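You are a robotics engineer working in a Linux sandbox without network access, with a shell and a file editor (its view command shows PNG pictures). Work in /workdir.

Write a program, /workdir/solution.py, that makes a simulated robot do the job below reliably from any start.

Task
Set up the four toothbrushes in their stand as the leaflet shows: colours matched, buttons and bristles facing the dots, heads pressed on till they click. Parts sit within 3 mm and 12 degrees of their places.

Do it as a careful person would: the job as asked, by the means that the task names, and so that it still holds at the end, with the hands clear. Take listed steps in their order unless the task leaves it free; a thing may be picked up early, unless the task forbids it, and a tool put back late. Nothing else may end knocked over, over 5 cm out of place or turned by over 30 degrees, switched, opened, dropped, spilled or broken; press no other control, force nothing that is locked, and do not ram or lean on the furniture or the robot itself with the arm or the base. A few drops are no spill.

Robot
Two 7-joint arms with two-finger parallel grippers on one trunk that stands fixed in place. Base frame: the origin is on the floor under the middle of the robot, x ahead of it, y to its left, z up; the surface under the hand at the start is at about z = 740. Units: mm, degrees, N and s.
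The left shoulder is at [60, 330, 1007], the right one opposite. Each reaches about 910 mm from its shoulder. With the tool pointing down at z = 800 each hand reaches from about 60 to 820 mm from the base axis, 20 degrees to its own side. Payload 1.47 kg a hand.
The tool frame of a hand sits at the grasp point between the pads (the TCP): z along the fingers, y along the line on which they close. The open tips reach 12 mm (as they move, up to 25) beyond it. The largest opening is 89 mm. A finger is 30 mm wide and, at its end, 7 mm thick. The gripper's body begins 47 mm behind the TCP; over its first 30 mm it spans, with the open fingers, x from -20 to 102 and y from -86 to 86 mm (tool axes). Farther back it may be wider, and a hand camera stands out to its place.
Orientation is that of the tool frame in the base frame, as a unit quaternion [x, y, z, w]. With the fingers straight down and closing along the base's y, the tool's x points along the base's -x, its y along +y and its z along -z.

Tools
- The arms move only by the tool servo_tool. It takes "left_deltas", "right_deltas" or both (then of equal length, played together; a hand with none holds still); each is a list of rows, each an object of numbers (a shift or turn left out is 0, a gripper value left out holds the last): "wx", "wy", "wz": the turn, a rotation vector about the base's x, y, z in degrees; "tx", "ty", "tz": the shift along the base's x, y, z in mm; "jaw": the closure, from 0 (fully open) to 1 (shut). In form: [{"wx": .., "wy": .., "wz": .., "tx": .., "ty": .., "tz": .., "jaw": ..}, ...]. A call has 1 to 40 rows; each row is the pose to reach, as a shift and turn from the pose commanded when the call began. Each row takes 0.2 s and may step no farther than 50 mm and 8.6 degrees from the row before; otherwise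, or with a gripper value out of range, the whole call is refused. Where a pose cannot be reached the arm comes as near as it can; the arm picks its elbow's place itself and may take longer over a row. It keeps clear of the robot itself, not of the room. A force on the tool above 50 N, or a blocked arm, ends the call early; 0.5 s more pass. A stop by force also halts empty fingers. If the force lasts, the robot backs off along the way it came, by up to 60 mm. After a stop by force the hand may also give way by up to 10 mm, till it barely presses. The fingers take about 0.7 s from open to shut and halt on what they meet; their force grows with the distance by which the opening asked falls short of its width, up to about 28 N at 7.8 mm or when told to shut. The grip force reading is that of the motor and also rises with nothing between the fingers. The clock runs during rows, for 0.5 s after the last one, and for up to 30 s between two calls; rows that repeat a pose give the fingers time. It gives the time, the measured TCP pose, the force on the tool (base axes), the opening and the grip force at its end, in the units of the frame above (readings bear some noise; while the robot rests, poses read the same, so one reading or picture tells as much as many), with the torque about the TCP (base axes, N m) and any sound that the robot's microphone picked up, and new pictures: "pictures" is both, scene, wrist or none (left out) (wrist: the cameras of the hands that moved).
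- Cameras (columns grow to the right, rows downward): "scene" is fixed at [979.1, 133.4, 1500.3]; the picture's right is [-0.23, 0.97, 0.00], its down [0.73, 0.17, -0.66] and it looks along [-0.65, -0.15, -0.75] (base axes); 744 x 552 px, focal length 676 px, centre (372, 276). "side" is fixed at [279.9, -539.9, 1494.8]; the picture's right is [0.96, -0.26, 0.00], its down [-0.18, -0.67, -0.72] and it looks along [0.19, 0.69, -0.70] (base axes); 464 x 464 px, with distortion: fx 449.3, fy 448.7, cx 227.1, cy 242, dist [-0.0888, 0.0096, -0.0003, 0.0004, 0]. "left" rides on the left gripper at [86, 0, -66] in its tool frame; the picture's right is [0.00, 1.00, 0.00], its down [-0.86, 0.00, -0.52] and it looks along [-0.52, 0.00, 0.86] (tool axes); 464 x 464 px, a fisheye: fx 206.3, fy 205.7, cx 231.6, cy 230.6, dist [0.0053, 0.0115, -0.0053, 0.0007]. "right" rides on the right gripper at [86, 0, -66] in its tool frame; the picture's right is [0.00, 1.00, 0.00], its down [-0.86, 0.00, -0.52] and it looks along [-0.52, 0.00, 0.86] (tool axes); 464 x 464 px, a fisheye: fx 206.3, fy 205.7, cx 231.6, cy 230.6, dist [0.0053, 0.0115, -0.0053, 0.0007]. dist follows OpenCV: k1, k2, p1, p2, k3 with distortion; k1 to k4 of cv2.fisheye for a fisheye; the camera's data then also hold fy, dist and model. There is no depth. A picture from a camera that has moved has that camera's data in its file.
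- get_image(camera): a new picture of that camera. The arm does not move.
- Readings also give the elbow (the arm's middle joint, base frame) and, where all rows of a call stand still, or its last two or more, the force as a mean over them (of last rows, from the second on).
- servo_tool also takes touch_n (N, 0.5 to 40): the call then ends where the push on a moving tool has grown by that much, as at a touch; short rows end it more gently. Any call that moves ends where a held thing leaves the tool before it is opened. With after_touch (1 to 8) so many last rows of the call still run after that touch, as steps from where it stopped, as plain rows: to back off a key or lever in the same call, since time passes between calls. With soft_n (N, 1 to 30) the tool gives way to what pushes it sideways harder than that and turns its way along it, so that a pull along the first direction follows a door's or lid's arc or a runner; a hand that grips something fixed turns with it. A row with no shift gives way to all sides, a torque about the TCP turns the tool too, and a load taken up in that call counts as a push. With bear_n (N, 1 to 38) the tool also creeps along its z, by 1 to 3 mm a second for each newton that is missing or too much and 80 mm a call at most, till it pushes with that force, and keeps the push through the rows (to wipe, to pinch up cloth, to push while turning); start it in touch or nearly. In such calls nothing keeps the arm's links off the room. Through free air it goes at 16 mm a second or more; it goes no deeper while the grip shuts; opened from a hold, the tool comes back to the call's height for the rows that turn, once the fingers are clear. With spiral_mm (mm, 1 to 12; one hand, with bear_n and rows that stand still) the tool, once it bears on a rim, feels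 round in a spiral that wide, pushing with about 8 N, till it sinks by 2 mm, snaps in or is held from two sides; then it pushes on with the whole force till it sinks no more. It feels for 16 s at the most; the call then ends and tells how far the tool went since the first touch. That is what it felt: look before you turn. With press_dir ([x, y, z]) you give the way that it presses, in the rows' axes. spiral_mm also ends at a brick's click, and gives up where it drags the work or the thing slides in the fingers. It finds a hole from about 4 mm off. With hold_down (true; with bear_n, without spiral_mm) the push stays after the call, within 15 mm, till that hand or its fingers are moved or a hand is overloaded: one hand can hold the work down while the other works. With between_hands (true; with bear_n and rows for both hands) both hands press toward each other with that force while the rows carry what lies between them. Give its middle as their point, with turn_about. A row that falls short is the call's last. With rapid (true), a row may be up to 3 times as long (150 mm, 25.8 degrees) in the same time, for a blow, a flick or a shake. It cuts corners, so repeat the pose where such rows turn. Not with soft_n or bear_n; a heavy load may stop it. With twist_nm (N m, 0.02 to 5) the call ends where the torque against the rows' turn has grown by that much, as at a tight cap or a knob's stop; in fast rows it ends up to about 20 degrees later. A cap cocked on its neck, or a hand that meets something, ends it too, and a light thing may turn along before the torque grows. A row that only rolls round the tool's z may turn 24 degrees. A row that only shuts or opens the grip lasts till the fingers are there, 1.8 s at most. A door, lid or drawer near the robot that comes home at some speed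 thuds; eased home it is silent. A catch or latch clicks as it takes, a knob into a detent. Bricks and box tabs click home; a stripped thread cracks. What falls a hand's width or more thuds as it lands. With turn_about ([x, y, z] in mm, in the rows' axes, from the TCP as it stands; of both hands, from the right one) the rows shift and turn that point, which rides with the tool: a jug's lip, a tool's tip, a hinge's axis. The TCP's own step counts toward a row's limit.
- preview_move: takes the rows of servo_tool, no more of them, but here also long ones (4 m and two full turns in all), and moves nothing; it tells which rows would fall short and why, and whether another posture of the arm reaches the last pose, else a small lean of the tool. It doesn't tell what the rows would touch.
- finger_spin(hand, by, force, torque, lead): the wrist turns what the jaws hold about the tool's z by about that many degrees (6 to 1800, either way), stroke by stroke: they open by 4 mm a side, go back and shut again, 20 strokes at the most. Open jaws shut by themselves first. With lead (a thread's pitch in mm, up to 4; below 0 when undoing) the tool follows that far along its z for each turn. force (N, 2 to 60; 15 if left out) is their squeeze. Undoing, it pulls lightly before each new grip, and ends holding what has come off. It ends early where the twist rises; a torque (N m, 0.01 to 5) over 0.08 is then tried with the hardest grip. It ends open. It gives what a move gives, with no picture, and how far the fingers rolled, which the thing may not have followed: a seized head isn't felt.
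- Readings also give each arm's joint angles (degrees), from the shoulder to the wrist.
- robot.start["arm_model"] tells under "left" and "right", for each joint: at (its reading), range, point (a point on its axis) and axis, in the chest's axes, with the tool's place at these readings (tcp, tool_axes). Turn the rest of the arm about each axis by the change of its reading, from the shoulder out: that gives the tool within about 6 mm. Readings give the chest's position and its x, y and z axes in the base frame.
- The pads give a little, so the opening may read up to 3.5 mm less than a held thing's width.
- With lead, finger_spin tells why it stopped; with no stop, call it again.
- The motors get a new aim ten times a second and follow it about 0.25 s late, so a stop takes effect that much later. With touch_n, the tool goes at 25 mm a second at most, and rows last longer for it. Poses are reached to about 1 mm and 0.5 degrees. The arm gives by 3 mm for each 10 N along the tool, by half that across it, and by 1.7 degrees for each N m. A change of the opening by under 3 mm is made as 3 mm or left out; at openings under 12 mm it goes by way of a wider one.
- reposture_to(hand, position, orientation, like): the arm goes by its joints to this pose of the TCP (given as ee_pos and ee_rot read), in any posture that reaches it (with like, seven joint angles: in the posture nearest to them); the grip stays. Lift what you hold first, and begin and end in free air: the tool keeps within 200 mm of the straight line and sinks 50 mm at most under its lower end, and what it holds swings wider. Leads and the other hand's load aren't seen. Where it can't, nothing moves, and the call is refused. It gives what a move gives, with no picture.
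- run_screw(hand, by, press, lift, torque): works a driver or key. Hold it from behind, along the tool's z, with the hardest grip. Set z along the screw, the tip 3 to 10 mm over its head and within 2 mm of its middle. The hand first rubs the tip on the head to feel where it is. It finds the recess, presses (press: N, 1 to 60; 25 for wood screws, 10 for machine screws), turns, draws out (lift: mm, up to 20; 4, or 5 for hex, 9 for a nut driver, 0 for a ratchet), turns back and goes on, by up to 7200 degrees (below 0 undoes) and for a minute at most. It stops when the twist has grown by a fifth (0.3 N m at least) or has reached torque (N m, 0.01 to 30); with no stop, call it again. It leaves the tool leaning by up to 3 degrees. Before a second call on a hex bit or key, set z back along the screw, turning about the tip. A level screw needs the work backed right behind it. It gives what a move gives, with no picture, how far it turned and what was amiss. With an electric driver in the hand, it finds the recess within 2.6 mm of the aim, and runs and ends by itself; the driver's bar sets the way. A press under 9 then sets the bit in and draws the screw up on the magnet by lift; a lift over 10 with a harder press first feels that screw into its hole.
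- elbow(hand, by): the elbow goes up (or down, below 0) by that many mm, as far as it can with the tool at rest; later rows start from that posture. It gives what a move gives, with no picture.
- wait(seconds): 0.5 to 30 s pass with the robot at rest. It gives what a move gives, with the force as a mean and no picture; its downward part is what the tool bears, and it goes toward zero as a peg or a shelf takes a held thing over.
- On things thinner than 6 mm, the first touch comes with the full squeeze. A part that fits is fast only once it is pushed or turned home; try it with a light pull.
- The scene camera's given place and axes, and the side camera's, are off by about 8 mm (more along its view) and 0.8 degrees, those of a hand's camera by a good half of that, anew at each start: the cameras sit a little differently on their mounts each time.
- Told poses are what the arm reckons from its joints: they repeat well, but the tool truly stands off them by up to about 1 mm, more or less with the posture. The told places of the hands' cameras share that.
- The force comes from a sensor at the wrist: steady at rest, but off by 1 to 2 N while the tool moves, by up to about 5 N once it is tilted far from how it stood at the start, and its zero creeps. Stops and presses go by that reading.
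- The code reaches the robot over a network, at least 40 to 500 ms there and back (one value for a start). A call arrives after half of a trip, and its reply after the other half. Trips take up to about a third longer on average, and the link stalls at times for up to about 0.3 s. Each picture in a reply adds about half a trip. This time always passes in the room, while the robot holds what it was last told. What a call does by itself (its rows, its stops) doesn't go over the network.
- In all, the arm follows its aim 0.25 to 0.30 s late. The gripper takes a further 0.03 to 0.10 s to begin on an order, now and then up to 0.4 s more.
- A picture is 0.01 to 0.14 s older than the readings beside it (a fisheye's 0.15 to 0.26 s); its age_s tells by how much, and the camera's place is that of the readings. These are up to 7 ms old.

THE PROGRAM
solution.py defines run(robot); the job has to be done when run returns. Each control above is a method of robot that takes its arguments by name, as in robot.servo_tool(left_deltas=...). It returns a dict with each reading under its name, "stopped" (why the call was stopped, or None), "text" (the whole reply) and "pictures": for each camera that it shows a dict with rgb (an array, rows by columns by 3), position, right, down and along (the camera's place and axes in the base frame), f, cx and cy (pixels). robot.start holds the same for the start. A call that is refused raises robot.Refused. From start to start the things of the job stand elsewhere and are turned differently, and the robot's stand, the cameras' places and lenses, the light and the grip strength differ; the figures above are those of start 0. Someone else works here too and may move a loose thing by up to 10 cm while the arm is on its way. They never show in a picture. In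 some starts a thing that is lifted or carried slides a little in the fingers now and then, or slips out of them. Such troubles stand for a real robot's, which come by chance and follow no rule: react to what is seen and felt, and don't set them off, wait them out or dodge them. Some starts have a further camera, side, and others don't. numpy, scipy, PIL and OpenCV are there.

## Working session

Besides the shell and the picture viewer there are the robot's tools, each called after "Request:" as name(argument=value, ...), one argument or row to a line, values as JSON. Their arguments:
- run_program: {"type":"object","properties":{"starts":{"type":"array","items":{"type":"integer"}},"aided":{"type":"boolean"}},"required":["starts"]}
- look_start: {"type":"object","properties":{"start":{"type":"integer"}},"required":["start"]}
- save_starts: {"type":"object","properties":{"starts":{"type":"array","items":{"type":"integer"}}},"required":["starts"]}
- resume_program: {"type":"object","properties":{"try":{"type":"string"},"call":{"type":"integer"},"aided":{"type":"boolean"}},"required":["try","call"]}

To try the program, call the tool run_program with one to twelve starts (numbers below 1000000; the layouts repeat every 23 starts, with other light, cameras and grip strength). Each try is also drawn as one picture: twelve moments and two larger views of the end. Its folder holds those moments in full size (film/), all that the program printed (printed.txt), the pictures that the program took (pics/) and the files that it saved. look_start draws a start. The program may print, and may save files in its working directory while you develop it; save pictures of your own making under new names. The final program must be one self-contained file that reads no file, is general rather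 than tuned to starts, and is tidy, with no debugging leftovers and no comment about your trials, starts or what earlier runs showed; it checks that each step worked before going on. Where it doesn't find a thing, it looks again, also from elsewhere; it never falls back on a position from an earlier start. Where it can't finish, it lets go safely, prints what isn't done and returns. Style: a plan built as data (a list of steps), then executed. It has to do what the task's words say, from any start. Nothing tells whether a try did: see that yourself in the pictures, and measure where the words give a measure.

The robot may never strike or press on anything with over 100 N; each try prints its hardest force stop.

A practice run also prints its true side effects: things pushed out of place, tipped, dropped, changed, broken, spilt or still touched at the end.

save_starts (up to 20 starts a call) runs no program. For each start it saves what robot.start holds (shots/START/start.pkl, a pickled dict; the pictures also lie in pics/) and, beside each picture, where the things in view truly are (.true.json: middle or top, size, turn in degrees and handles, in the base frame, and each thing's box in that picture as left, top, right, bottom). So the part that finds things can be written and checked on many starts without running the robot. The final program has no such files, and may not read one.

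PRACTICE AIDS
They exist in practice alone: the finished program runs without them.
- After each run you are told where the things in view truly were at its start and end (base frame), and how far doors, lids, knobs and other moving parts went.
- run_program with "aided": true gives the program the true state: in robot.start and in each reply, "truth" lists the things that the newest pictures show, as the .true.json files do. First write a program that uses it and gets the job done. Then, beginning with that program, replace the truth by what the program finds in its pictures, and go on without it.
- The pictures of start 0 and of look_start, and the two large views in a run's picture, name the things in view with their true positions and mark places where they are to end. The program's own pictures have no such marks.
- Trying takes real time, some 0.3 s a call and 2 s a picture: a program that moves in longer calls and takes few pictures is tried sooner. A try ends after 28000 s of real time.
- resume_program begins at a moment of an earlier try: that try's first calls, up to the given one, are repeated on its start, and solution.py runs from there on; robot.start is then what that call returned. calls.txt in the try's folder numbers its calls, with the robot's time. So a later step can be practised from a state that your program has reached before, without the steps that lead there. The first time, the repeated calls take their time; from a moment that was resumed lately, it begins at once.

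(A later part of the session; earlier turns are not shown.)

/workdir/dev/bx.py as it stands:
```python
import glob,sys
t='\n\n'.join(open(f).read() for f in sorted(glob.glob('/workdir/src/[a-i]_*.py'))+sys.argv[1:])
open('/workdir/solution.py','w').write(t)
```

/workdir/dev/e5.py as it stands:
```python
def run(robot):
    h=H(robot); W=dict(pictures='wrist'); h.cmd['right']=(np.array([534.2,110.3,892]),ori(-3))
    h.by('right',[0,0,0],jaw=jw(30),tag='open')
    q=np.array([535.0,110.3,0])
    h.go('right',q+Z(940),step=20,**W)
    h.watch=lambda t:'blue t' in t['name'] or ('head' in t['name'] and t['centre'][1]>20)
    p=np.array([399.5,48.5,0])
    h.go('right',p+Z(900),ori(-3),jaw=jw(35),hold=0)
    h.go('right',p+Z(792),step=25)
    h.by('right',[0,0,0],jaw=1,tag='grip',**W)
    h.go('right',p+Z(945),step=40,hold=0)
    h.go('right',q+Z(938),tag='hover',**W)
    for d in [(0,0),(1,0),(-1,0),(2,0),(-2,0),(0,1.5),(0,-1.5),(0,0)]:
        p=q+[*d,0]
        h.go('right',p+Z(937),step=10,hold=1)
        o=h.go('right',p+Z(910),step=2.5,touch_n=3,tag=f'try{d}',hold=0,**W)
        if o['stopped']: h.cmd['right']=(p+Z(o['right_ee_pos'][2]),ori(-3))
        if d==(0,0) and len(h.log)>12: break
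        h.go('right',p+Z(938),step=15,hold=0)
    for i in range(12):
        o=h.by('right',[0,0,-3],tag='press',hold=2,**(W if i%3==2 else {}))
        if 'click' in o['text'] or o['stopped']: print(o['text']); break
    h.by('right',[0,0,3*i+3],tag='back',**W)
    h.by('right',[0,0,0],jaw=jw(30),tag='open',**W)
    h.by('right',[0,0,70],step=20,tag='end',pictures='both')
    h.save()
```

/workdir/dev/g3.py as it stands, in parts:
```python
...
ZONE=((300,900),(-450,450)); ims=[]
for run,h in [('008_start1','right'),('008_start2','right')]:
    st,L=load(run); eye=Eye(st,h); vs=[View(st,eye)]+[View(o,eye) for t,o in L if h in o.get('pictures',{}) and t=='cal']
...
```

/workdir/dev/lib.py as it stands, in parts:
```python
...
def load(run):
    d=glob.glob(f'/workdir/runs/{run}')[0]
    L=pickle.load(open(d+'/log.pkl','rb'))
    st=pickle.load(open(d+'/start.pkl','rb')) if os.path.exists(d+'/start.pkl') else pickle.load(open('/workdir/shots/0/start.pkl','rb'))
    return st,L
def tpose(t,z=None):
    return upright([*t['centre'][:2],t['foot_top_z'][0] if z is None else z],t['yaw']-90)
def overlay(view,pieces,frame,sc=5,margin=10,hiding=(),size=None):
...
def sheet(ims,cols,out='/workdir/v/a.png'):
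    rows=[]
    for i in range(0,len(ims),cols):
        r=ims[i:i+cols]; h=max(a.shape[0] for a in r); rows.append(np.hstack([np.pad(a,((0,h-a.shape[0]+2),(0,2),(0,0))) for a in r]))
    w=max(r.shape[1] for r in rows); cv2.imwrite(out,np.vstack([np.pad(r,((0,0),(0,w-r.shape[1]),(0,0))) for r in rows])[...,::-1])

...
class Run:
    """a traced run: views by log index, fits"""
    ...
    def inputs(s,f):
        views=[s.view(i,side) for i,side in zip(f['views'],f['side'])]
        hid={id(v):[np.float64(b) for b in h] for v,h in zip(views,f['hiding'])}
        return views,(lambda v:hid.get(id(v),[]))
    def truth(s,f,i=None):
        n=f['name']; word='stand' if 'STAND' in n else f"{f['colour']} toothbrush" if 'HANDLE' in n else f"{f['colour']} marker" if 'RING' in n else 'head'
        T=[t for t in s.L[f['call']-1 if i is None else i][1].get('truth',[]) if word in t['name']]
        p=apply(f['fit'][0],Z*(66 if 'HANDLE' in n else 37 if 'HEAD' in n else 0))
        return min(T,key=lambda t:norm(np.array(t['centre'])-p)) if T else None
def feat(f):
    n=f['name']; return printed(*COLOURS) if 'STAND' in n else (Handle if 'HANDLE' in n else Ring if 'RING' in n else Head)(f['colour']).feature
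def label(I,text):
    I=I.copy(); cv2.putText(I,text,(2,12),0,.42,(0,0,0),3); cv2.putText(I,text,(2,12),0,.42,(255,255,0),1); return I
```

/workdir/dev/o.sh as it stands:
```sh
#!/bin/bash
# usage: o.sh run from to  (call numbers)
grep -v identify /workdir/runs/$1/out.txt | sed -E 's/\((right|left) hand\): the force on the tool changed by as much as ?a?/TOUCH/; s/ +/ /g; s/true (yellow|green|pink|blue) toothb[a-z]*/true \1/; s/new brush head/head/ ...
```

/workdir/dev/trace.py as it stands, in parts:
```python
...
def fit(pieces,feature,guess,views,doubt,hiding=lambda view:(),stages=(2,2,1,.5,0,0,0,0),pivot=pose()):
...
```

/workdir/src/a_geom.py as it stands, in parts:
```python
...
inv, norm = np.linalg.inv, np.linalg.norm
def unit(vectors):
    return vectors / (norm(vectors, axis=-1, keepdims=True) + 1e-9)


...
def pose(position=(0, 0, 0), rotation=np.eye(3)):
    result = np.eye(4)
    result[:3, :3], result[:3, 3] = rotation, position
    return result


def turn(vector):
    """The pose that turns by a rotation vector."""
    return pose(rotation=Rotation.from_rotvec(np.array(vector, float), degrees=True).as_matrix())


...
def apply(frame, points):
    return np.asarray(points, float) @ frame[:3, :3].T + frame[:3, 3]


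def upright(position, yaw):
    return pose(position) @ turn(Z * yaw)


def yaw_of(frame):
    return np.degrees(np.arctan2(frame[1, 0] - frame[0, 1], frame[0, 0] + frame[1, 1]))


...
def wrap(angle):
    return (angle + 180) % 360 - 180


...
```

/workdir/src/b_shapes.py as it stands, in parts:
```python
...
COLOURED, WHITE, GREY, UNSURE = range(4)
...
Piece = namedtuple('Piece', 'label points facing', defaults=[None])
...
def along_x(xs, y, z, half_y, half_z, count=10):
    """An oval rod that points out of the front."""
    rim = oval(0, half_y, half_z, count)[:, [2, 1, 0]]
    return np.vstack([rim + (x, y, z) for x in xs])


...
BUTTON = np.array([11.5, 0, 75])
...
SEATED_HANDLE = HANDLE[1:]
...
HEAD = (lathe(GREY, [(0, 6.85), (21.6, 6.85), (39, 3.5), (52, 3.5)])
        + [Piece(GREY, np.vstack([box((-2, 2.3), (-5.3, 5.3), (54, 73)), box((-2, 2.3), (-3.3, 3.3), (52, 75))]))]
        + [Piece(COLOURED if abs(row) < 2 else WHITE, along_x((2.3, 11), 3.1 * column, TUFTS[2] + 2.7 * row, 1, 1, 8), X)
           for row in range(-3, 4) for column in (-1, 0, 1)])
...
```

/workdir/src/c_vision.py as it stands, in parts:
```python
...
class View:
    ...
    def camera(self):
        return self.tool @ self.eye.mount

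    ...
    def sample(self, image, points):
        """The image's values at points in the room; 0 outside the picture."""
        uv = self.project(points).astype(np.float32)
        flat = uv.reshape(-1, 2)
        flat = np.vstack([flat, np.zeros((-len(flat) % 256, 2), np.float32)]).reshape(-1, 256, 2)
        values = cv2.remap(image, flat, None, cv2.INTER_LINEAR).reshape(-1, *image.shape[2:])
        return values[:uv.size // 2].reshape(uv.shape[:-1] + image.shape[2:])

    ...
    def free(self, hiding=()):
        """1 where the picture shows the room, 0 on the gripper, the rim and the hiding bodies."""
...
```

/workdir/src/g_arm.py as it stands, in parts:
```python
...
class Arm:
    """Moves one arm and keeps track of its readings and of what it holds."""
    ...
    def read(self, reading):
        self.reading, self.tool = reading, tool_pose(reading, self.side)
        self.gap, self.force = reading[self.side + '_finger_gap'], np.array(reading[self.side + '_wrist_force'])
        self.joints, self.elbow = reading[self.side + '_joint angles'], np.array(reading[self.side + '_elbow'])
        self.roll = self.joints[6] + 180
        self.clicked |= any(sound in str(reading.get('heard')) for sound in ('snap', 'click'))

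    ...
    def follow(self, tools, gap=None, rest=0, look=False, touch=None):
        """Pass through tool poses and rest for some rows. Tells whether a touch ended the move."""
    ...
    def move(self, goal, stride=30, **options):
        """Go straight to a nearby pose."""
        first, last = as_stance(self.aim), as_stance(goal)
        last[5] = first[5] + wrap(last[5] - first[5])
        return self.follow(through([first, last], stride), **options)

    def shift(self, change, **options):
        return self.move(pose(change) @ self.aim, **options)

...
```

```bash
cd /workdir && grep -E "HEAD|== take.*head|seat \[" runs/013_start0/out.txt | tail -52 | sed -E 's/ +/ /g; s/true new brush head/true/; s/HEAD//' | cut -c1-150; grep identify runs/013_start0/out.txt | cut -c1-110| sed -E 's/ +/ /g'
```

```text
 identify  [394.4 -81.0 753.0] yaw151 lean0.0 d[-0.2 -0.2 -0.1][0.0 0.0 -3.7] m0.77 s0.81
 identify  [391.6 -146.7 752.4] yaw-174 lean0.0 d[-0.5 0.3 -0.6][0.0 0.0 -4.4] m0.75 s0.74
 identify  [400.4 48.7 752.7] yaw180 lean0.0 d[-0.7 1.4 -0.3][0.0 0.0 -15.1] m0.71 s0.72
 identify  [397.1 -16.3 752.9] yaw-146 lean0.0 d[-0.8 0.1 -0.1][0.0 0.0 -10.9] m0.67 s0.73
 seat [534.6 110.2 762.5] cost 0.9 tilt 0 spin 0
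 seat [532.7 56.9 761.4] cost 0.3 tilt 0 spin 90
 seat [530.1 4.9 761.5] cost 0.3 tilt 0 spin 90
 seat [527.6 -47.3 762.4] cost 0.3 tilt 0 spin 90
 seat [535.7 109.7 865.6] cost 0.8 tilt 8 spin 270
 seat [532.5 56.7 865.7] cost 0.0 tilt 0 spin 15
 seat [530.7 4.8 864.9] cost 0.0 tilt 0 spin 240
 seat [527.7 -46.9 865.7] cost 0.0 tilt 0 spin 165
== take teal head slot 0
 measure  [390.6 -148.2 752.5] yaw-170 lean0.0 d[-0.2 -0.1 0.1][0.0 0.0 4.1] m0.84 s0.78 true [389 -147] yaw-168 tilt0 z[752 827]
 measure  [390.9 -147.8 752.0] yaw-167 lean0.0 d[-0.3 -0.3 -0.4][0.0 0.0 2.8] m0.83 s0.78 true [389 -147] yaw-168 tilt0 z[752 827]
 measure_grip  [536.3 110.0 925.9] yaw177 lean0.7 d[-0.3 0.1 0.1][-0.1 0.5 -0.8] m0.60 s0.85 true [534 111] yaw177 tilt0 z[926 1001]
 measure_grip  [534.9 108.9 903.7] yaw178 lean0.3 d[-0.2 0.0 0.1][-0.3 0.6 -0.5] m0.45 s0.82 true [533 109] yaw178 tilt0 z[904 979]
 seat [534.9 108.8 873.8] cost 0.5 tilt 0 spin 30
 measure_head  [535.3 108.7 880.9] yaw176 lean0.3 d[-1.1 -0.1 0.2][0.1 -0.2 -1.3] m0.77 s0.76 true [533 110] yaw178 tilt1 z[881 956]
 measure_head  [534.3 108.5 880.9] yaw176 lean0.6 d[0.9 0.2 -0.0][0.3 -0.2 0.2] m0.80 s0.74 true [533 110] yaw178 tilt1 z[881 956]
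 measure_head  [535.3 108.5 874.0] yaw177 lean0.2 d[-1.0 0.0 -0.0][-0.3 0.5 0.7] m0.77 s0.78 true [533 109] yaw178 tilt0 z[874 949]
== take teal head slot 1
 measure  [394.2 -81.8 752.9] yaw124 lean0.0 d[0.7 -0.1 -0.0][0.0 0.0 2.7] m0.00 s0.61 true [393 -81] yaw152 tilt0 z[752 827]
 measure  [394.8 -82.9 752.4] yaw162 lean0.0 d[-0.5 0.6 -0.5][0.0 0.0 -7.3] m0.60 s0.78 true [393 -81] yaw152 tilt0 z[752 827]
 measure  [393.8 -81.8 752.5] yaw134 lean0.0 d[0.5 -0.1 0.1][0.0 0.0 2.4] m0.00 s0.62 true [393 -81] yaw152 tilt0 z[752 827]
 measure  [394.5 -82.5 752.8] yaw136 lean0.0 d[-1.0 0.0 0.3][0.0 0.0 2.3] m0.00 s0.69 true [393 -81] yaw152 tilt0 z[752 827]
 measure_grip  [533.3 56.4 925.3] yaw177 lean0.6 d[0.3 0.2 0.0][-0.6 -0.3 0.3] m0.00 s0.79 true [531 57] yaw-167 tilt1 z[925 1000]
 measure_grip  [534.7 55.4 903.5] yaw177 lean0.2 d[0.4 0.1 -0.1][-0.5 -0.3 0.3] m0.00 s0.79 true [532 56] yaw-167 tilt0 z[903 978]
 seat [534.7 55.7 874.2] cost 2.4 tilt 8 spin 150
 measure_head  [534.0 55.8 881.8] yaw-167 lean0.6 d[0.5 0.2 -0.1][0.4 -0.4 15.9] m0.83 s0.70 true [530 57] yaw-167 tilt1 z[881 956]
 measure_head  [531.1 56.1 881.5] yaw-167 lean0.7 d[2.7 -1.0 -0.3][0.3 0.2 -0.3] m0.67 s0.76 true [530 57] yaw-167 tilt1 z[881 956]
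 measure_head  [532.2 56.4 874.4] yaw-166 lean0.6 d[-1.1 -0.1 -0.2][-0.0 0.4 0.9] m0.72 s0.77 true [531 57] yaw-167 tilt0 z[874 949]
== take teal head slot 2
 measure  [396.8 -19.2 752.8] yaw-147 lean0.0 d[0.3 0.2 -0.1][0.0 0.0 -1.5] m0.88 s0.68 true [396 -18] yaw-148 tilt0 z[752 827]
 measure  [397.6 -18.5 751.9] yaw-151 lean0.0 d[-1.0 -0.2 -0.9][0.0 0.0 -3.3] m0.89 s0.78 true [396 -18] yaw-148 tilt0 z[752 827]
 measure_grip  [530.8 5.3 924.7] yaw177 lean0.3 d[-0.8 0.0 -0.0][-0.5 -0.2 -0.1] m0.00 s0.87 true [529 6] yaw-180 tilt0 z[925 1000]
 measure_grip  [529.3 4.5 902.8] yaw177 lean0.6 d[-0.6 0.1 -0.0][-0.7 0.2 -0.6] m0.00 s0.89 true [527 5] yaw-179 tilt0 z[902 978]
 seat [529.3 3.9 873.9] cost 2.5 tilt 16 spin 30
 measure_head  [528.8 3.8 880.8] yaw179 lean0.1 d[-0.2 0.5 -0.5][0.1 -0.1 2.5] m0.89 s0.75 true [528 5] yaw-180 tilt1 z[881 956]
 measure_head  [529.2 4.4 881.1] yaw-179 lean0.6 d[-0.4 -0.6 0.2][0.3 -0.4 1.4] m0.79 s0.76 true [528 5] yaw-180 tilt1 z[881 956]
 measure_head  [530.0 4.0 874.0] yaw-180 lean0.5 d[-0.8 0.4 -0.1][0.1 0.6 -0.4] m0.76 s0.81 true [528 5] yaw-180 tilt0 z[874 949]
== take teal head slot 3
 measure  [399.8 48.5 752.3] yaw177 lean0.0 d[0.3 0.1 -0.4][0.0 0.0 -2.5] m0.81 s0.79 true [399 48] yaw177 tilt0 z[752 827]
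 measure  [400.4 48.3 752.1] yaw177 lean0.0 d[-0.6 0.1 -0.2][0.0 0.0 -0.4] m0.90 s0.83 true [399 48] yaw177 tilt0 z[752 827]
 measure_grip  [527.8 -47.7 925.5] yaw176 lean0.4 d[-0.4 0.1 0.2][-0.5 0.0 -0.8] m0.87 s0.69 true [526 -48] yaw177 tilt0 z[925 1000]
 measure_grip  [526.3 -46.6 903.3] yaw177 lean0.5 d[-0.3 0.0 0.3][-0.5 -0.0 -1.0] m0.92 s0.71 true [525 -47] yaw178 tilt1 z[903 978]
 seat [526.3 -45.7 874.0] cost 2.5 tilt 8 spin 330
 measure_head  [526.0 -45.3 881.0] yaw178 lean0.3 d[0.7 -0.2 0.1][-0.2 -0.2 1.0] m0.88 s0.83 true [525 -46] yaw178 tilt0 z[881 956]
 measure_head  [526.0 -45.3 881.2] yaw179 lean0.5 d[0.1 0.0 0.1][0.3 -0.3 1.7] m0.76 s0.77 true [525 -46] yaw178 tilt0 z[881 956]
 measure_head  [527.0 -45.3 874.1] yaw-180 lean0.2 d[-1.1 -0.0 0.1][0.0 0.3 1.0] m0.65 s0.79 true [525 -46] yaw178 tilt0 z[874 949]
 identify HANDLE [415.9 162.3 752.4] yaw-158 lean0.0 d[0.3 0.2 -0.6][0.0 0.0 7.3] m0.93 s0.90
 identify HANDLE [574.8 239.1 752.5] yaw148 lean0.0 d[0.1 -0.1 -0.5][0.0 0.0 2.7] m0.91 s0.85
 identify HANDLE [507.0 188.0 753.1] yaw-178 lean0.0 d[-0.1 1.9 0.0][0.0 0.0 -3.4] m0.85 s0.87
 identify HANDLE [445.2 245.3 751.9] yaw-133 lean0.0 d[-0.0 -0.3 -1.1][0.0 0.0 1.8] m0.82 s0.89
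 identify RING [543.4 -187.0 761.0] yaw30 lean0.0 d[0.7 -1.6 0.0][0.0 0.0 0.0] m0.80 s0.90
 identify RING [543.3 -186.9 760.7] yaw30 lean0.0 d[0.0 0.2 -0.3][0.0 0.0 0.0] m0.79 s0.90
 identify RING [477.7 -183.9 761.0] yaw30 lean0.0 d[-1.2 -1.6 0.0][0.0 0.0 0.0] m0.81 s0.83
 identify RING [477.5 -183.7 760.8] yaw30 lean0.0 d[-0.1 0.3 -0.2][0.0 0.0 0.0] m0.79 s0.83
 identify RING [547.0 -128.4 761.0] yaw80 lean0.0 d[-2.2 -1.4 0.0][0.0 0.0 -0.0] m0.74 s0.92
 identify RING [546.7 -128.0 760.9] yaw80 lean0.0 d[0.3 0.3 -0.1][0.0 0.0 -0.0] m0.74 s0.92
 identify RING [481.9 -124.0 761.0] yaw80 lean0.0 d[-0.0 0.1 0.0][0.0 0.0 -0.0] m0.74 s0.93
 identify RING [481.7 -123.4 760.9] yaw80 lean0.0 d[0.6 0.2 -0.1][0.0 0.0 -0.0] m0.73 s0.93
 identify HEAD [394.4 -81.0 753.0] yaw151 lean0.0 d[-0.2 -0.2 -0.1][0.0 0.0 -3.7] m0.77 s0.81
 identify HEAD [391.6 -146.7 752.4] yaw-174 lean0.0 d[-0.5 0.3 -0.6][0.0 0.0 -4.4] m0.75 s0.74
 identify HEAD [400.4 48.7 752.7] yaw180 lean0.0 d[-0.7 1.4 -0.3][0.0 0.0 -15.1] m0.71 s0.72
 identify HEAD [397.1 -16.3 752.9] yaw-146 lean0.0 d[-0.8 0.1 -0.1][0.0 0.0 -10.9] m0.67 s0.73
```

```bash
cd /workdir && cat > dev/t2.py <<'E'
exec(open('/workdir/dev/lib.py').read())
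ims=[]
R=Run('013_start0')
F=[f for f in R.fits if f['name']=='HEAD' and f['who'] in('measure','measure_head')]
for f in F[5:11]:
    V,h=R.inputs(f); ims.append(label(overlay(V[-1],HEAD,f['fit'][0],hiding=h(V[-1]),size=300),'%d %.0f'%(f['call'],yaw_of(f['fit'][0]))))
R=Run('013_start2')
F=[f for f in R.fits if f['who']=='measure_handle' and f['doubt'][5]>0]
for f in F:
    t=R.truth(f); V,h=R.inputs(f)
    print(f['call'],f['colour'],'fit %.0f true %.0f'%(yaw_of(f['fit'][0]),wrap(t['yaw']-90)),'cam az %.0f'%np.degrees(np.arctan2(*apply(inv(tpose(t)),V[-1].camera[:3,3])[1::-1])))
for f in F[1::2][:6]:
    t=R.truth(f); V,h=R.inputs(f)
    ims.append(label(overlay(V[-1],SEATED_HANDLE,upright(f['fit'][0][:3,3],t['yaw']-90),hiding=h(V[-1]),size=300),'%d true yaw drawn'%(f['call'])))
sheet(ims,6)
E
python3 dev/t2.py; dev/o.sh 013_start2 30 44 | grep -v "^[0-9]" | cut -c1-140;  grep identify runs/013_start2/out.txt | grep HANDLE| cut -c1-110| sed -E 's/ +/ /g'
```

```text
29 blue fit 136 true 136 cam az 7
29 blue fit 136 true 136 cam az 7
44 pink fit 128 true 129 cam az 28
44 pink fit 122 true 129 cam az 28
60 pink fit 147 true 144 cam az -23
60 pink fit 149 true 144 cam az -23
73 pink fit 136 true 133 cam az -12
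73 pink fit 135 true 133 cam az -12
87 green fit 135 true 134 cam az -4
87 green fit 134 true 134 cam az -4
 measure HANDLE [703.0 193.1 751.4] yaw148 lean0.0 d[-0.2 0.1 0.2][0.0 0.0 0.0] m0.89 s0.86 true pink [702 193] yaw144 tilt0 z[752 884]
 measure HANDLE [702.7 193.2 750.4] yaw148 lean0.0 d[0.4 0.1 -1.0][0.0 0.0 0.0] m0.91 s0.89 true pink [702 193] yaw144 tilt0 z[752 884]
 measure_grip HANDLE [655.8 -25.4 820.6] yaw137 lean0.3 d[-0.1 -0.0 0.2][-0.0 -0.0 -0.0] m0.83 s0.86 true pink [655 -25] yaw133 tilt0 z[822 
 measure_stand STAND_TOP [634.1 -41.6 787.3] yaw137 lean0.0 d[-0.3 0.3 -0.9][0.0 0.0 0.1] m0.93 s0.96 true stand [634 -41] yaw137 tilt0 z[75
 measure_grip HANDLE [655.7 -26.2 796.7] yaw137 lean0.3 d[-0.2 0.0 -0.5][-0.0 0.0 0.0] m0.76 s0.83 true pink [656 -26] yaw129 tilt0 z[798 93
 measure_stand STAND_TOP [633.8 -41.7 786.8] yaw137 lean0.0 d[0.2 0.3 -0.5][0.0 0.0 -0.0] m0.95 s0.97 true stand [634 -41] yaw137 tilt0 z[75
 seat [655.8 -26.7 760.8] cost 5.6 tilt 8 spin 180
 measure_handle SEATED_HANDLE [656.0 -26.6 760.1] yaw137 lean0.0 d[-0.5 0.4 -0.0][0.0 0.0 0.0] m0.79 s0.75 true pink [656 -26] yaw129 tilt0 
 measure_handle SEATED_HANDLE [655.0 -26.4 760.6] yaw128 lean0.0 d[0.9 0.5 0.6][0.0 0.0 -8.9] m0.86 s0.82 true pink [656 -26] yaw129 tilt0 z
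 measure_handle SEATED_HANDLE [654.4 -26.2 761.3] yaw122 lean0.0 d[0.4 0.4 0.7][0.0 0.0 8.7] m0.87 s0.84 true pink [656 -26] yaw129 tilt0 z[
 front True
!! recover <run_path>.Mishap: the pink handle does not face the dots
== take pink handle slot 1
 identify HANDLE [538.6 126.1 750.6] yaw-160 lean0.0 d[-0.2 -0.4 -1.2][0.0 0.0 4.6] m0.93 s0.93
 identify HANDLE [701.9 193.5 751.1] yaw148 lean0.0 d[0.3 -0.9 -0.6][0.0 0.0 13.0] m0.92 s0.90
 identify HANDLE [631.5 146.2 750.5] yaw177 lean0.0 d[0.1 -0.6 -1.2][0.0 0.0 7.0] m0.92 s0.93
 identify HANDLE [572.6 208.0 751.2] yaw-135 lean0.0 d[0.4 0.0 -0.5][0.0 0.0 -0.2] m0.90 s0.91
```

View /workdir/v/a.png

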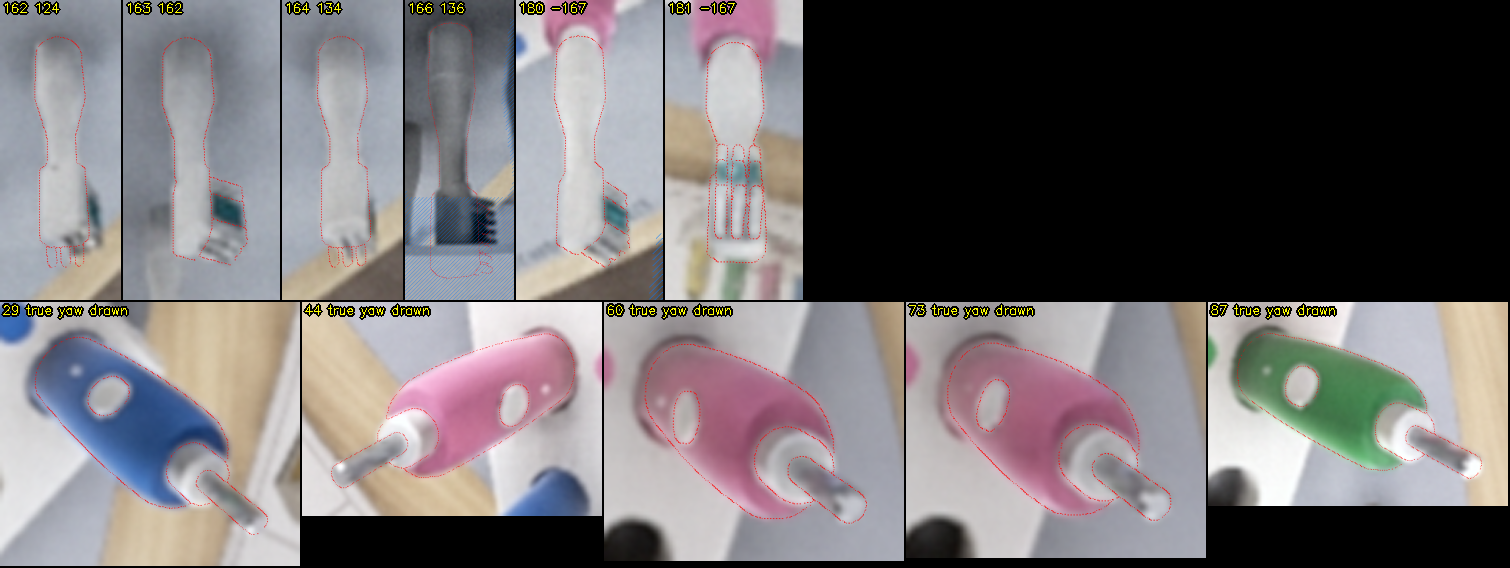

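```bash
cd /workdir && cat exp/top.py; dev/o.sh 013_start0 174 186 | grep "^[0-9]"; sed -n 176,184p runs/013_start0/calls.txt | cut -c1-150
```

```text
def run(robot):
    side='left'
    a=Arm.__new__(Arm); a.robot=robot; a.side=side; a.load=None; a.clicked=False; a.read(robot.start); a.aim=a.tool
    def say(tag):
        o=a.reading
        tr=[t for t in o.get('truth',[]) if norm(np.array(t['centre'][:2])-a.tool[:2,3])<20 and ('head' in t['name'] or 'handle' in t['name'])]
        print(tag,as_stance(a.tool).round(1),a.force,o[side+'_moment'],a.gap,o.get('heard') or '',[(t['centre'][:2],t['yaw'],t['tilt'],t['foot_top_z'][0]) for t in tr])
    say('start')
    a.shift(Z*2); a.aim=a.tool; a.follow([a.aim],gap=30,rest=1); say('open')
    a.shift(Z*76,stride=20); a.follow([a.aim],gap=0,rest=2); say('above')
    goal=pose((534.8,108.8,0))@pose(Z*(955+25))@pose(rotation=a.aim[:3,:3])
    a.move(pose(Z*6)@goal); a.move(pose(-Z*5)@goal,stride=3,touch=3); say('touch')
    start=a.tool; drift=np.zeros(3)
    for k in range(14):
        error=(start-a.tool)[:3,3]*(1,1,0); drift=.7*drift+.4*error
        a.shift(error*.8+drift-Z*3,stride=2); say('press')
        if a.clicked or a.force[2]>42: break
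    a.move(pose(Z*25)@a.tool,stride=8,look=True); say('end')
174 l t421 home_in/feel_in [536.6 54.2 921.5 5.2 6.4 144.5] F[0.3 0.3 -0.5] g13.3 TOUCHw held [534.8 55.8 888.2]
175 l t422 press/give [537.3 53.6 921.5 5.3 6.3 144.5] F[0.1 0.9 3.7] g13.3 held [535.6 55.3 888.2]
176 l t423 press/give [536.7 54.4 916.6 5.1 6.1 144.5] F[-0.1 0.7 4.0] g13.3 held [535.1 56.0 883.3]
177 l t424 press/give [536.5 54.4 915.0 5.1 6.1 144.5] F[-0.2 1.0 6.4] g13.3 held [534.9 56.0 881.7]
178 l t425 press/give [536.3 54.4 915.2 5.2 6.4 144.5] F[0.3 0.6 -0.9] g13.3 held [534.5 56.0 881.9]
179 l t426 let_go/give [536.6 54.3 915.8 5.2 6.4 144.5] F[0.2 0.6 -0.3] g29.2 
180 l t428 let_go/give [536.2 54.2 995.8 5.2 6.4 144.5] F[0.4 0.7 -0.3] g29.2 
181 l t433 travel/click [533.7 57.0 996.4 -1.4 -2.4 14.9] F[0.2 0.1 -0.1] g35.1 
182 l t435 click/run [533.7 57.0 996.4 -1.4 -2.4 14.9] F[0.3 0.2 -0.1] g0.0 
183 l t436 home_in/click [530.5 57.1 988.8 -1.4 -2.4 14.9] F[0.4 0.9 0.2] g0.0 
184 l t437 home_in/click [530.2 58.6 985.3 -1.4 -2.4 15.1] F[0.3 0.3 0.1] g0.0 
185 l t438 home_in/click [530.4 57.4 980.5 -1.4 -2.4 14.9] F[0.5 0.6 0.7] g0.0 TOUCHw 
186 l t439 press/click [530.2 56.8 980.0 -1.6 -2.8 15.1] F[0.4 1.0 5.8] g0.0 
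176 422.8 s servo_tool
177 424.1 s servo_tool
178 424.9 s servo_tool
179 426.2 s servo_tool
180 428.0 s servo_tool
181 433.1 s servo_tool
182 434.7 s servo_tool
183 435.9 s servo_tool
184 436.9 s servo_tool
```

```bash
cd /workdir && cat > exp/twist.py <<'E'
def run(robot):
    side='left'
    a=Arm.__new__(Arm); a.robot=robot; a.side=side; a.load=None; a.clicked=False; a.read(robot.start); a.aim=a.tool
    def say(tag):
        o=a.reading
        tr=[t for t in o.get('truth',[]) if norm(np.array(t['centre'][:2])-a.tool[:2,3])<20 and ('head' in t['name'] or 'handle' in t['name'])]
        print(tag,a.force,a.gap,o.get('heard') or '',[(t['name'][:3],t['yaw'],t['tilt'],t['foot_top_z'][0]) for t in tr])
    a.follow([a.aim],look=True); say('start')
    axis=pose((534.5,56.0,0))
    for ang in (-8,-8,-15,15):
        a.move(axis@turn(Z*ang)@inv(axis)@a.aim,look=True); say('tw%d'%ang)
    a.shift(Z*3,look=True); say('up3')
    a.move(axis@turn(Z*-15)@inv(axis)@a.aim,look=True); say('tw-15')
    a.shift(Z*10,look=True); say('up10')
E
python3 dev/bx.py exp/twist.py
```

```text
(no output)
```

Request:
resume_program(
  try="013_start0",
  call=178,
  aided=true,
)

```text
start 0: the program ran to its end; ended at 434 s after 8 calls; force stops 0; side effects: brush head3 is still touched; picture: runs/014_start0/film.png
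truly, at the start (base frame, mm): toothbrush stand middle [525.0, 32.0, 770.0], turned -93.0 degrees; blue toothbrush handle middle [417.0, 162.0, 818.0], turned -68.0 degrees; blue marker ring middle [544.0, -189.0, 764.0], turned -93.0 degrees; pink toothbrush handle middle [576.0, 240.0, 818.0], turned -123.0 degrees; pink marker ring middle [479.0, -186.0, 764.0], turned -93.0 degrees; green toothbrush handle middle [508.0, 188.0, 818.0], turned -93.0 degrees; green marker ring middle [547.0, -130.0, 764.0], turned -93.0 degrees; yellow toothbrush handle middle [446.0, 246.0, 818.0], turned -43.0 degrees; yellow marker ring middle [482.0, -126.0, 764.0], turned -93.0 degrees; new brush head middle [399.0, 48.0, 789.0], turned -93.0 degrees; new brush head middle [396.0, -18.0, 789.0], turned -58.0 degrees; new brush head middle [393.0, -81.0, 789.0], turned -118.0 degrees; new brush head middle [389.0, -147.0, 789.0], turned -78.0 degrees; grey work board middle [480.0, 24.0, 753.0], turned -93.0 degrees
truly, at the end (base frame, mm): toothbrush stand middle [525.0, 32.0, 770.0], turned -93.0 degrees; blue toothbrush handle middle [535.0, 109.0, 828.0], turned -93.0 degrees; blue marker ring middle [535.0, 109.0, 870.0], turned 42.0 degrees; pink toothbrush handle middle [533.0, 57.0, 842.0], turned -106.0 degrees; pink marker ring middle [534.0, 57.0, 884.0], turned 62.0 degrees; green toothbrush handle middle [530.0, 5.0, 828.0], turned -97.0 degrees; green marker ring middle [531.0, 5.0, 870.0], turned 7.0 degrees; yellow toothbrush handle middle [527.0, -47.0, 828.0], turned -93.0 degrees; yellow marker ring middle [527.0, -47.0, 870.0], turned 3.0 degrees; new brush head middle [399.0, 48.0, 789.0], turned -93.0 degrees; new brush head middle [396.0, -18.0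, 789.0], turned -58.0 degrees; new brush head middle [532.0, 57.0, 932.0], turned -109.0 degrees; new brush head middle [533.0, 109.0, 911.0], turned -92.0 degrees; grey work board middle [480.0, 24.0, 753.0], turned -93.0 degrees; toothbrush leaflet middle [763.0, -25.0, 873.0], turned -90.0 degrees
start [ 0.1  0.6 -1. ] 13.3  [('pin', -93.0, 1, 763.0), ('new', -77.0, 0, 882.0)]
tw-8 [ 0.2  0.4 -1. ] 13.3  [('pin', -101.0, 1, 763.0), ('new', -85.0, 0, 882.0)]
tw-8 [ 0.   0.3 -0.6] 13.3  [('pin', -106.0, 1, 762.0), ('new', -94.0, 0, 881.0)]
tw-15 [ 0.1  0.5 -0.5] 13.3  [('pin', -106.0, 1, 762.0), ('new', -109.0, 0, 881.0)]
tw15 [ 0.4  0.4 -0.7] 13.3  [('pin', -91.0, 1, 762.0), ('new', -94.0, 0, 881.0)]
up3 [ 0.2  0.5 -0.9] 13.3  [('pin', -92.0, 1, 765.0), ('new', -94.0, 0, 884.0)]
tw-15 [ 0.3  0.7 -0.8] 13.3  [('pin', -106.0, 1, 765.0), ('new', -108.0, 0, 884.0)]
up10 [ 0.3  0.5 -1.6] 13.3  [('pin', -106.0, 1, 776.0), ('new', -109.0, 0, 895.0)]
```

```bash
cd /workdir; cat > dev/t3.py <<'E'
exec(open('/workdir/dev/lib.py').read())
R=Run('013_start2'); print(R.L[92][1]['text'][-420:])
cases=[]
for run in ('013_start0','013_start1','013_start2'):
    R=Run(run); seen=set()
    for f in R.fits:
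        if f['who']=='measure_handle' and len(f['views'])==1 and f['name']=='SEATED_HANDLE' and f['call'] not in seen:
            seen.add(f['call']); t=R.truth(f)
            if not t or t['tilt']>1: continue
            V,h=R.inputs(f); T=upright(f['fit'][0][:3,3],t['yaw']-90); s=unit(apply(inv(T),V[0].camera[:3,3])-BUTTON)
            if s[0]>.3 and V[0].sample(V[0].free(h(V[0])),apply(T,BUTTON)[None])[0]>.9: cases.append((f,V,h,T,s))
cases.sort(key=lambda c:np.arctan2(c[4][1],c[4][0])); cases=cases[::max(1,len(cases)//24)]
print('az',' '.join('%4.0f'%np.degrees(np.arctan2(c[4][1],c[4][0])) for c in cases))
print('el',' '.join('%4.0f'%np.degrees(np.arcsin(c[4][2])) for c in cases))
for xs,z in (((10.5,12),75),((11,12.5),75),((11,13),75),((11.5,12.3),74),((11.5,13),74)):
    P=SEATED_HANDLE[:-1]+[Piece(WHITE, along_x(xs, 0, z, 5.4, 7.5, 16), X)]
    e=[]
    for f,V,h,T,s in cases:
        g=fit(P,feat(f),T,V,(2,2,.7,0,0,8),h,(1,.5,0,0,0,0)); e.append(wrap(yaw_of(g.pose)-yaw_of(T)))
    print('  ',' '.join('%4.0f'%x for x in e),xs,z,'rms %.1f'%np.sqrt(np.mean(np.square(e))))
E
python3 dev/t3.py
```

```text
wrist_force: [0.3, 0.1, 0.1]
right_mean force: [0.26, 0.16, 0.12]
right_moment: [-0.01, 0.04, 0.0]
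right_finger_gap: 49.7
right_gripper_force: 0.1
right_joint angles: [6.1, -25.7, -18.0, 124.9, -7.7, 79.8, -118.8]
right_elbow: [-20.1, -355.2, 1292.9]
left joints allow a turn about the tool's z of: [90.0, -280.0]
chest position: [-0.2, 0.0, 1006.9]
chest axes: [[1.0, 0.0, 0.0001], [0.0, 1.0, 0.0], [-0.0001, 0.0, 1.0]]
az   -4   -2    2    4    4    8    9   10   19   20   31
el   61   67   65   55   55   61   55   47   66   55   61
      0   -1    1    0    0    0   -1    1   -2    0   -2 (10.5, 12) 75 rms 1.1
     -0   -1    1    0    1    1   -1    1   -1    1   -1 (11, 12.5) 75 rms 0.9
      0   -1    1    0    0    1   -1    1   -1    1   -1 (11, 13) 75 rms 0.9
      0   -1    1    0    1    1   -1    2   -2    1   -2 (11.5, 12.3) 74 rms 1.2
      0   -1    1    0    1    1   -1    2   -1    1   -1 (11.5, 13) 74 rms 1.1
```

```bash
cd /workdir && cat > dev/t1.py <<'E'
exec(open('/workdir/dev/lib.py').read())
import collections,re
c=collections.Counter()
for run in ('013_start0','013_start1','013_start2'):
    R=Run(run)
    for i,(w,o) in enumerate(R.L):
        for l in o['text'].splitlines():
            if l and not re.match(r'(left|right)_|t: |chest|(left|right) joints',l): c[re.sub(r'[-\d.]+','#',l)[:170]]+=1
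print(*c.most_common(),sep='\n')
print([k for k in R.L[92][1] if not k.startswith(('left_','right_'))])
st,L=load('008_start2')
for i,(w,o) in enumerate(L):
    if o.get('stopped') or (i and L[i-1][1].get('stopped')): print(i,w,o['stopped'],[(t['name'][:9],t['centre'],t['tilt']) for t in o.get('truth',[]) if 'ring' in t['name']], o['left_ee_pos'],o['right_ee_pos'])
E
python3 dev/t1.py; grep -c "^[0-9]" runs/013_start1/out.txt; dev/o.sh 013_start1 150 300 | grep -E "==|!!|seat|measure_grip|measure HANDLE" | head -40 | cut -c1-150
```

```text
("stopped in row # (left hand): the force on the tool changed by as much as was asked; the commanded pose now lies on the row's line, as far along as the tool got", 34)
('right hand out of reach, approached as far as the arm can: row #', 7)
("stopped in row # (right hand): the force on the tool changed by as much as was asked; the commanded pose now lies on the row's line, as far along as the tool got", 4)
('heard: snap', 4)
('left hand out of reach, approached as far as the arm can: row #', 2)
['stopped', 'text', 't', "left joints allow a turn about the tool's z of", 'chest position', 'chest axes', 'truth', 'pictures']
19 None stopped in row 5 (left hand): the force on the tool changed by as much as was asked; the commanded pose now lies on the row's line, as far along as the tool got [('blue mark', [645.0, -233.0, 764.0], 0), ('pink mark', [580.0, -226.0, 764.0], 0), ('green mar', [652.0, -173.0, 764.0], 0), ('yellow ma', [587.0, -166.0, 764.0], 0)] [539.0, 125.9, 850.2] [399.9, -399.7, 1050.1]
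20 None None [('blue mark', [645.0, -233.0, 764.0], 0), ('pink mark', [580.0, -226.0, 764.0], 0), ('green mar', [652.0, -173.0, 764.0], 0), ('yellow ma', [587.0, -166.0, 764.0], 0)] [539.0, 125.9, 850.2] [399.9, -399.7, 1050.0]
33 None stopped in row 1 (right hand): the held thing left the tool; the commanded pose is now the measured one [('blue mark', [645.0, -233.0, 764.0], 0), ('pink mark', [580.0, -226.0, 764.0], 0), ('green mar', [652.0, -173.0, 764.0], 0), ('yellow ma', [587.0, -166.0, 764.0], 0)] [399.8, 400.0, 1050.0] [579.6, -226.0, 800.8]
34 None None [('blue mark', [645.0, -233.0, 764.0], 0), ('pink mark', [580.0, -226.0, 764.0], 0), ('green mar', [652.0, -173.0, 764.0], 0), ('yellow ma', [587.0, -166.0, 764.0], 0)] [399.8, 399.9, 1050.0] [579.6, -226.1, 800.8]
45 None stopped in row 5 (right hand): the force on the tool changed by as much as was asked; the commanded pose now lies on the row's line, as far along as the tool got [('blue mark', [645.0, -233.0, 764.0], 0), ('pink mark', [580.0, -226.0, 764.0], 0), ('green mar', [651.0, -173.0, 764.0], 0), ('yellow ma', [587.0, -166.0, 764.0], 0)] [399.8, 399.9, 1050.0] [500.5, -115.0, 793.0]
46 None None [('blue mark', [645.0, -233.0, 764.0], 0), ('pink mark', [580.0, -226.0, 764.0], 0), ('green mar', [651.0, -173.0, 764.0], 0), ('yellow ma', [587.0, -166.0, 764.0], 0)] [399.8, 399.9, 1050.0] [500.5, -115.0, 793.0]
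301
!! recover <run_path>.Mishap: the button of the green handle is not to be seen
!! recover <run_path>.Mishap: the green handle does not face the dots
== take green handle slot 2
 measure HANDLE [669.3 -39.0 760.8] yaw32 lean0.0 d[-0.8 -0.0 -0.0][0.0 0.0 0.0] m0.63 s0.82 true green [669 -39] yaw58 tilt0 z[762 894]
 measure HANDLE [669.3 -39.3 761.8] yaw32 lean0.0 d[-0.1 -0.2 1.0][0.0 0.0 0.0] m0.71 s0.82 true green [669 -39] yaw58 tilt0 z[762 894]
 measure_grip HANDLE [669.2 -38.7 820.3] yaw59 lean0.2 d[0.6 -0.0 0.9][0.0 0.0 -0.0] m0.79 s0.86 true green [668 -38] yaw85 tilt0 z[820 952]
 measure_grip HANDLE [668.9 -38.7 797.4] yaw60 lean0.3 d[0.4 0.0 0.7][-0.0 -0.0 0.0] m0.78 s0.85 true green [668 -39] yaw85 tilt0 z[797 929]
 seat [669.9 -38.8 761.9] cost 2.1 tilt 16 spin 270
!! recover <run_path>.Mishap: the green handle does not go on
 measure_grip HANDLE [669.4 -38.4 816.8] yaw59 lean0.2 d[0.5 0.0 -2.2][-0.0 -0.0 0.0] m0.68 s0.78 true green [667 -37] yaw85 tilt4 z[818 953]
 measure_grip HANDLE [669.3 -38.0 797.7] yaw59 lean0.2 d[0.4 0.0 -2.5][-0.0 0.0 0.0] m0.67 s0.75 true green [667 -37] yaw85 tilt4 z[800 934]
 seat [670.0 -38.8 762.0] cost 2.1 tilt 16 spin 270
!! recover <run_path>.Mishap: the green handle is not in its place
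== take green handle slot 2
!! recover <run_path>.Mishap: no grasp brings the green handle to its place
== take green handle slot 2
!! recover <run_path>.Mishap: no grasp brings the green handle to its place
== take green handle slot 2
!! recover <run_path>.Mishap: no grasp brings the green handle to its place
== take green handle slot 2
!! recover <run_path>.Mishap: no grasp brings the green handle to its place
== take yellow handle slot 3
 measure HANDLE [589.8 202.3 751.6] yaw-127 lean0.0 d[0.3 0.1 0.2][0.0 0.0 -0.3] m0.65 s0.89 true yellow [589 203] yaw-128 tilt0 z[752 884]
 measure HANDLE [589.7 202.8 750.7] yaw-127 lean0.0 d[-0.4 -0.4 -0.8][0.0 0.0 -0.2] m0.75 s0.92 true yellow [589 203] yaw-128 tilt0 z[752 884]
 measure_grip HANDLE [624.7 -12.5 820.1] yaw59 lean0.4 d[0.4 0.0 0.7][0.0 0.0 0.0] m0.81 s0.89 true yellow [624 -12] yaw58 tilt0 z[821 953]
 measure_grip HANDLE [624.0 -11.3 798.7] yaw60 lean0.5 d[0.6 0.0 1.0][-0.0 -0.0 -0.0] m0.81 s0.90 true yellow [624 -12] yaw59 tilt1 z[799 931]
 seat [625.0 -11.3 762.7] cost 1.9 tilt 0 spin 0
!! recover <run_path>.Mishap: the stand is not to be seen
!! recover <run_path>.Mishap: the stand is not to be seen
!! recover <run_path>.Mishap: the stand is not to be seen
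!! recover <run_path>.Mishap: the stand is not to be seen
!! recover <run_path>.Mishap: the stand is not to be seen
!! recover <run_path>.Mishap: the stand is not to be seen
!! recover <run_path>.Mishap: the stand is not to be seen
```

```bash
cd /workdir && cat > dev/t1.py <<'E'
exec(open('/workdir/dev/lib.py').read())
for run in ('013_start0','013_start1','013_start2'):
    R=Run(run)
    for i,(w,o) in enumerate(R.L):
        if 'reach' in o['text']: print(run[-1],i+1,w,[l[-12:] for l in o['text'].splitlines() if 'reach' in l])
R=Run('013_start2')
for i in (91,92,93): print(R.L[i][1]['left_joint angles'],R.L[i][1]['left_ee_pos'])
R=Run('013_start1'); print([i for i,(w,o) in enumerate(R.L) if w.startswith('let_go')])
E
python3 dev/t1.py; dev/o.sh 013_start1 254 272 | grep "^[0-9]" | cut -c1-150
```

```text
0 9 travel/look_at ['m can: row 1']
0 29 travel/take ['m can: row 1']
1 1 travel/use ['m can: row 1']
1 2 travel/use ['m can: row 1']
1 30 travel/look_from ['m can: row 1']
1 65 travel/take ['m can: row 1']
2 1 travel/use ['m can: row 1']
2 10 travel/look_at ['m can: row 1']
2 46 travel/take ['m can: row 1']
[11.6, 14.9, 2.0, 109.5, -0.8, 55.7, -31.1] [573.9, 207.1, 900.5]
[30.9, 48.8, 17.8, 52.0, -13.7, 80.3, -87.6] [585.3, -103.9, 936.3]
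[31.0, 48.8, 17.8, 51.9, -13.7, 80.4, -87.6] [585.1, -103.8, 936.3]
[25, 26, 79, 80, 141, 142, 225, 226, 249, 250]
254 l t763 travel/look_from [630.1 58.1 924.5 -6.3 -10.2 29.8] F[-0.7 0.6 -0.2] g50.4 
255 l t768 travel/look_from [633.7 70.0 927.4 0.1 -0.2 119.7] F[-0.7 0.9 0.4] g50.4 
256 l t773 travel/look_at [601.1 -35.0 988.8 -0.1 -0.0 9.1] F[-1.1 0.8 0.3] g50.4 
257 l t775 travel/look_at [552.9 -90.0 988.2 -0.1 -0.0 9.1] F[-0.7 1.0 0.4] g50.4 
258 l t780 travel/look_at [581.9 -56.2 988.4 -0.1 0.1 96.6] F[-0.5 1.0 0.2] g50.4 
259 l t784 travel/look_from [560.0 24.2 927.4 -0.1 0.0 164.8] F[-0.4 0.9 0.4] g50.4 
260 l t787 travel/look_from [537.2 -16.0 927.7 -0.1 0.0 134.8] F[-0.3 1.0 0.2] g50.4 
261 l t791 travel/look_from [607.2 50.4 919.7 -6.7 -10.0 44.9] F[-0.8 0.9 0.2] g50.4 
262 l t795 travel/look_from [612.1 42.1 927.7 0.0 -0.2 119.5] F[-0.5 0.5 0.1] g50.4 
263 l t800 travel/look_at [582.6 -55.9 988.1 0.0 -0.1 6.7] F[-0.6 0.7 0.2] g50.4 
264 l t803 travel/look_at [531.7 -108.3 988.7 -0.1 -0.1 6.7] F[-0.9 0.8 0.1] g50.4 
265 l t807 travel/look_at [581.8 -56.3 988.6 -0.2 -0.0 96.6] F[-0.6 0.6 0.2] g50.4 
266 l t812 travel/look_from [560.4 24.7 927.7 -0.1 0.0 164.8] F[-0.7 0.8 0.1] g50.4 
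267 l t814 travel/look_from [537.3 -15.6 927.5 -0.1 0.0 134.8] F[-0.6 0.7 0.2] g50.4 
268 l t819 travel/look_from [606.4 50.4 919.9 -6.6 -9.9 44.9] F[-0.8 0.5 0.1] g50.4 
269 l t823 travel/look_from [612.7 42.4 927.7 0.0 -0.0 119.7] F[-0.9 0.7 -0.1] g50.4 
270 l t828 travel/look_at [582.0 -55.9 988.6 -0.1 -0.0 6.8] F[-0.4 0.8 0.2] g50.4 
271 l t830 travel/look_at [531.2 -108.2 988.4 -0.1 -0.0 6.8] F[-1.0 0.9 0.1] g50.4 
272 l t835 travel/look_at [582.0 -56.3 988.8 0.2 0.0 96.8] F[-0.9 0.6 0.0] g50.4 
```

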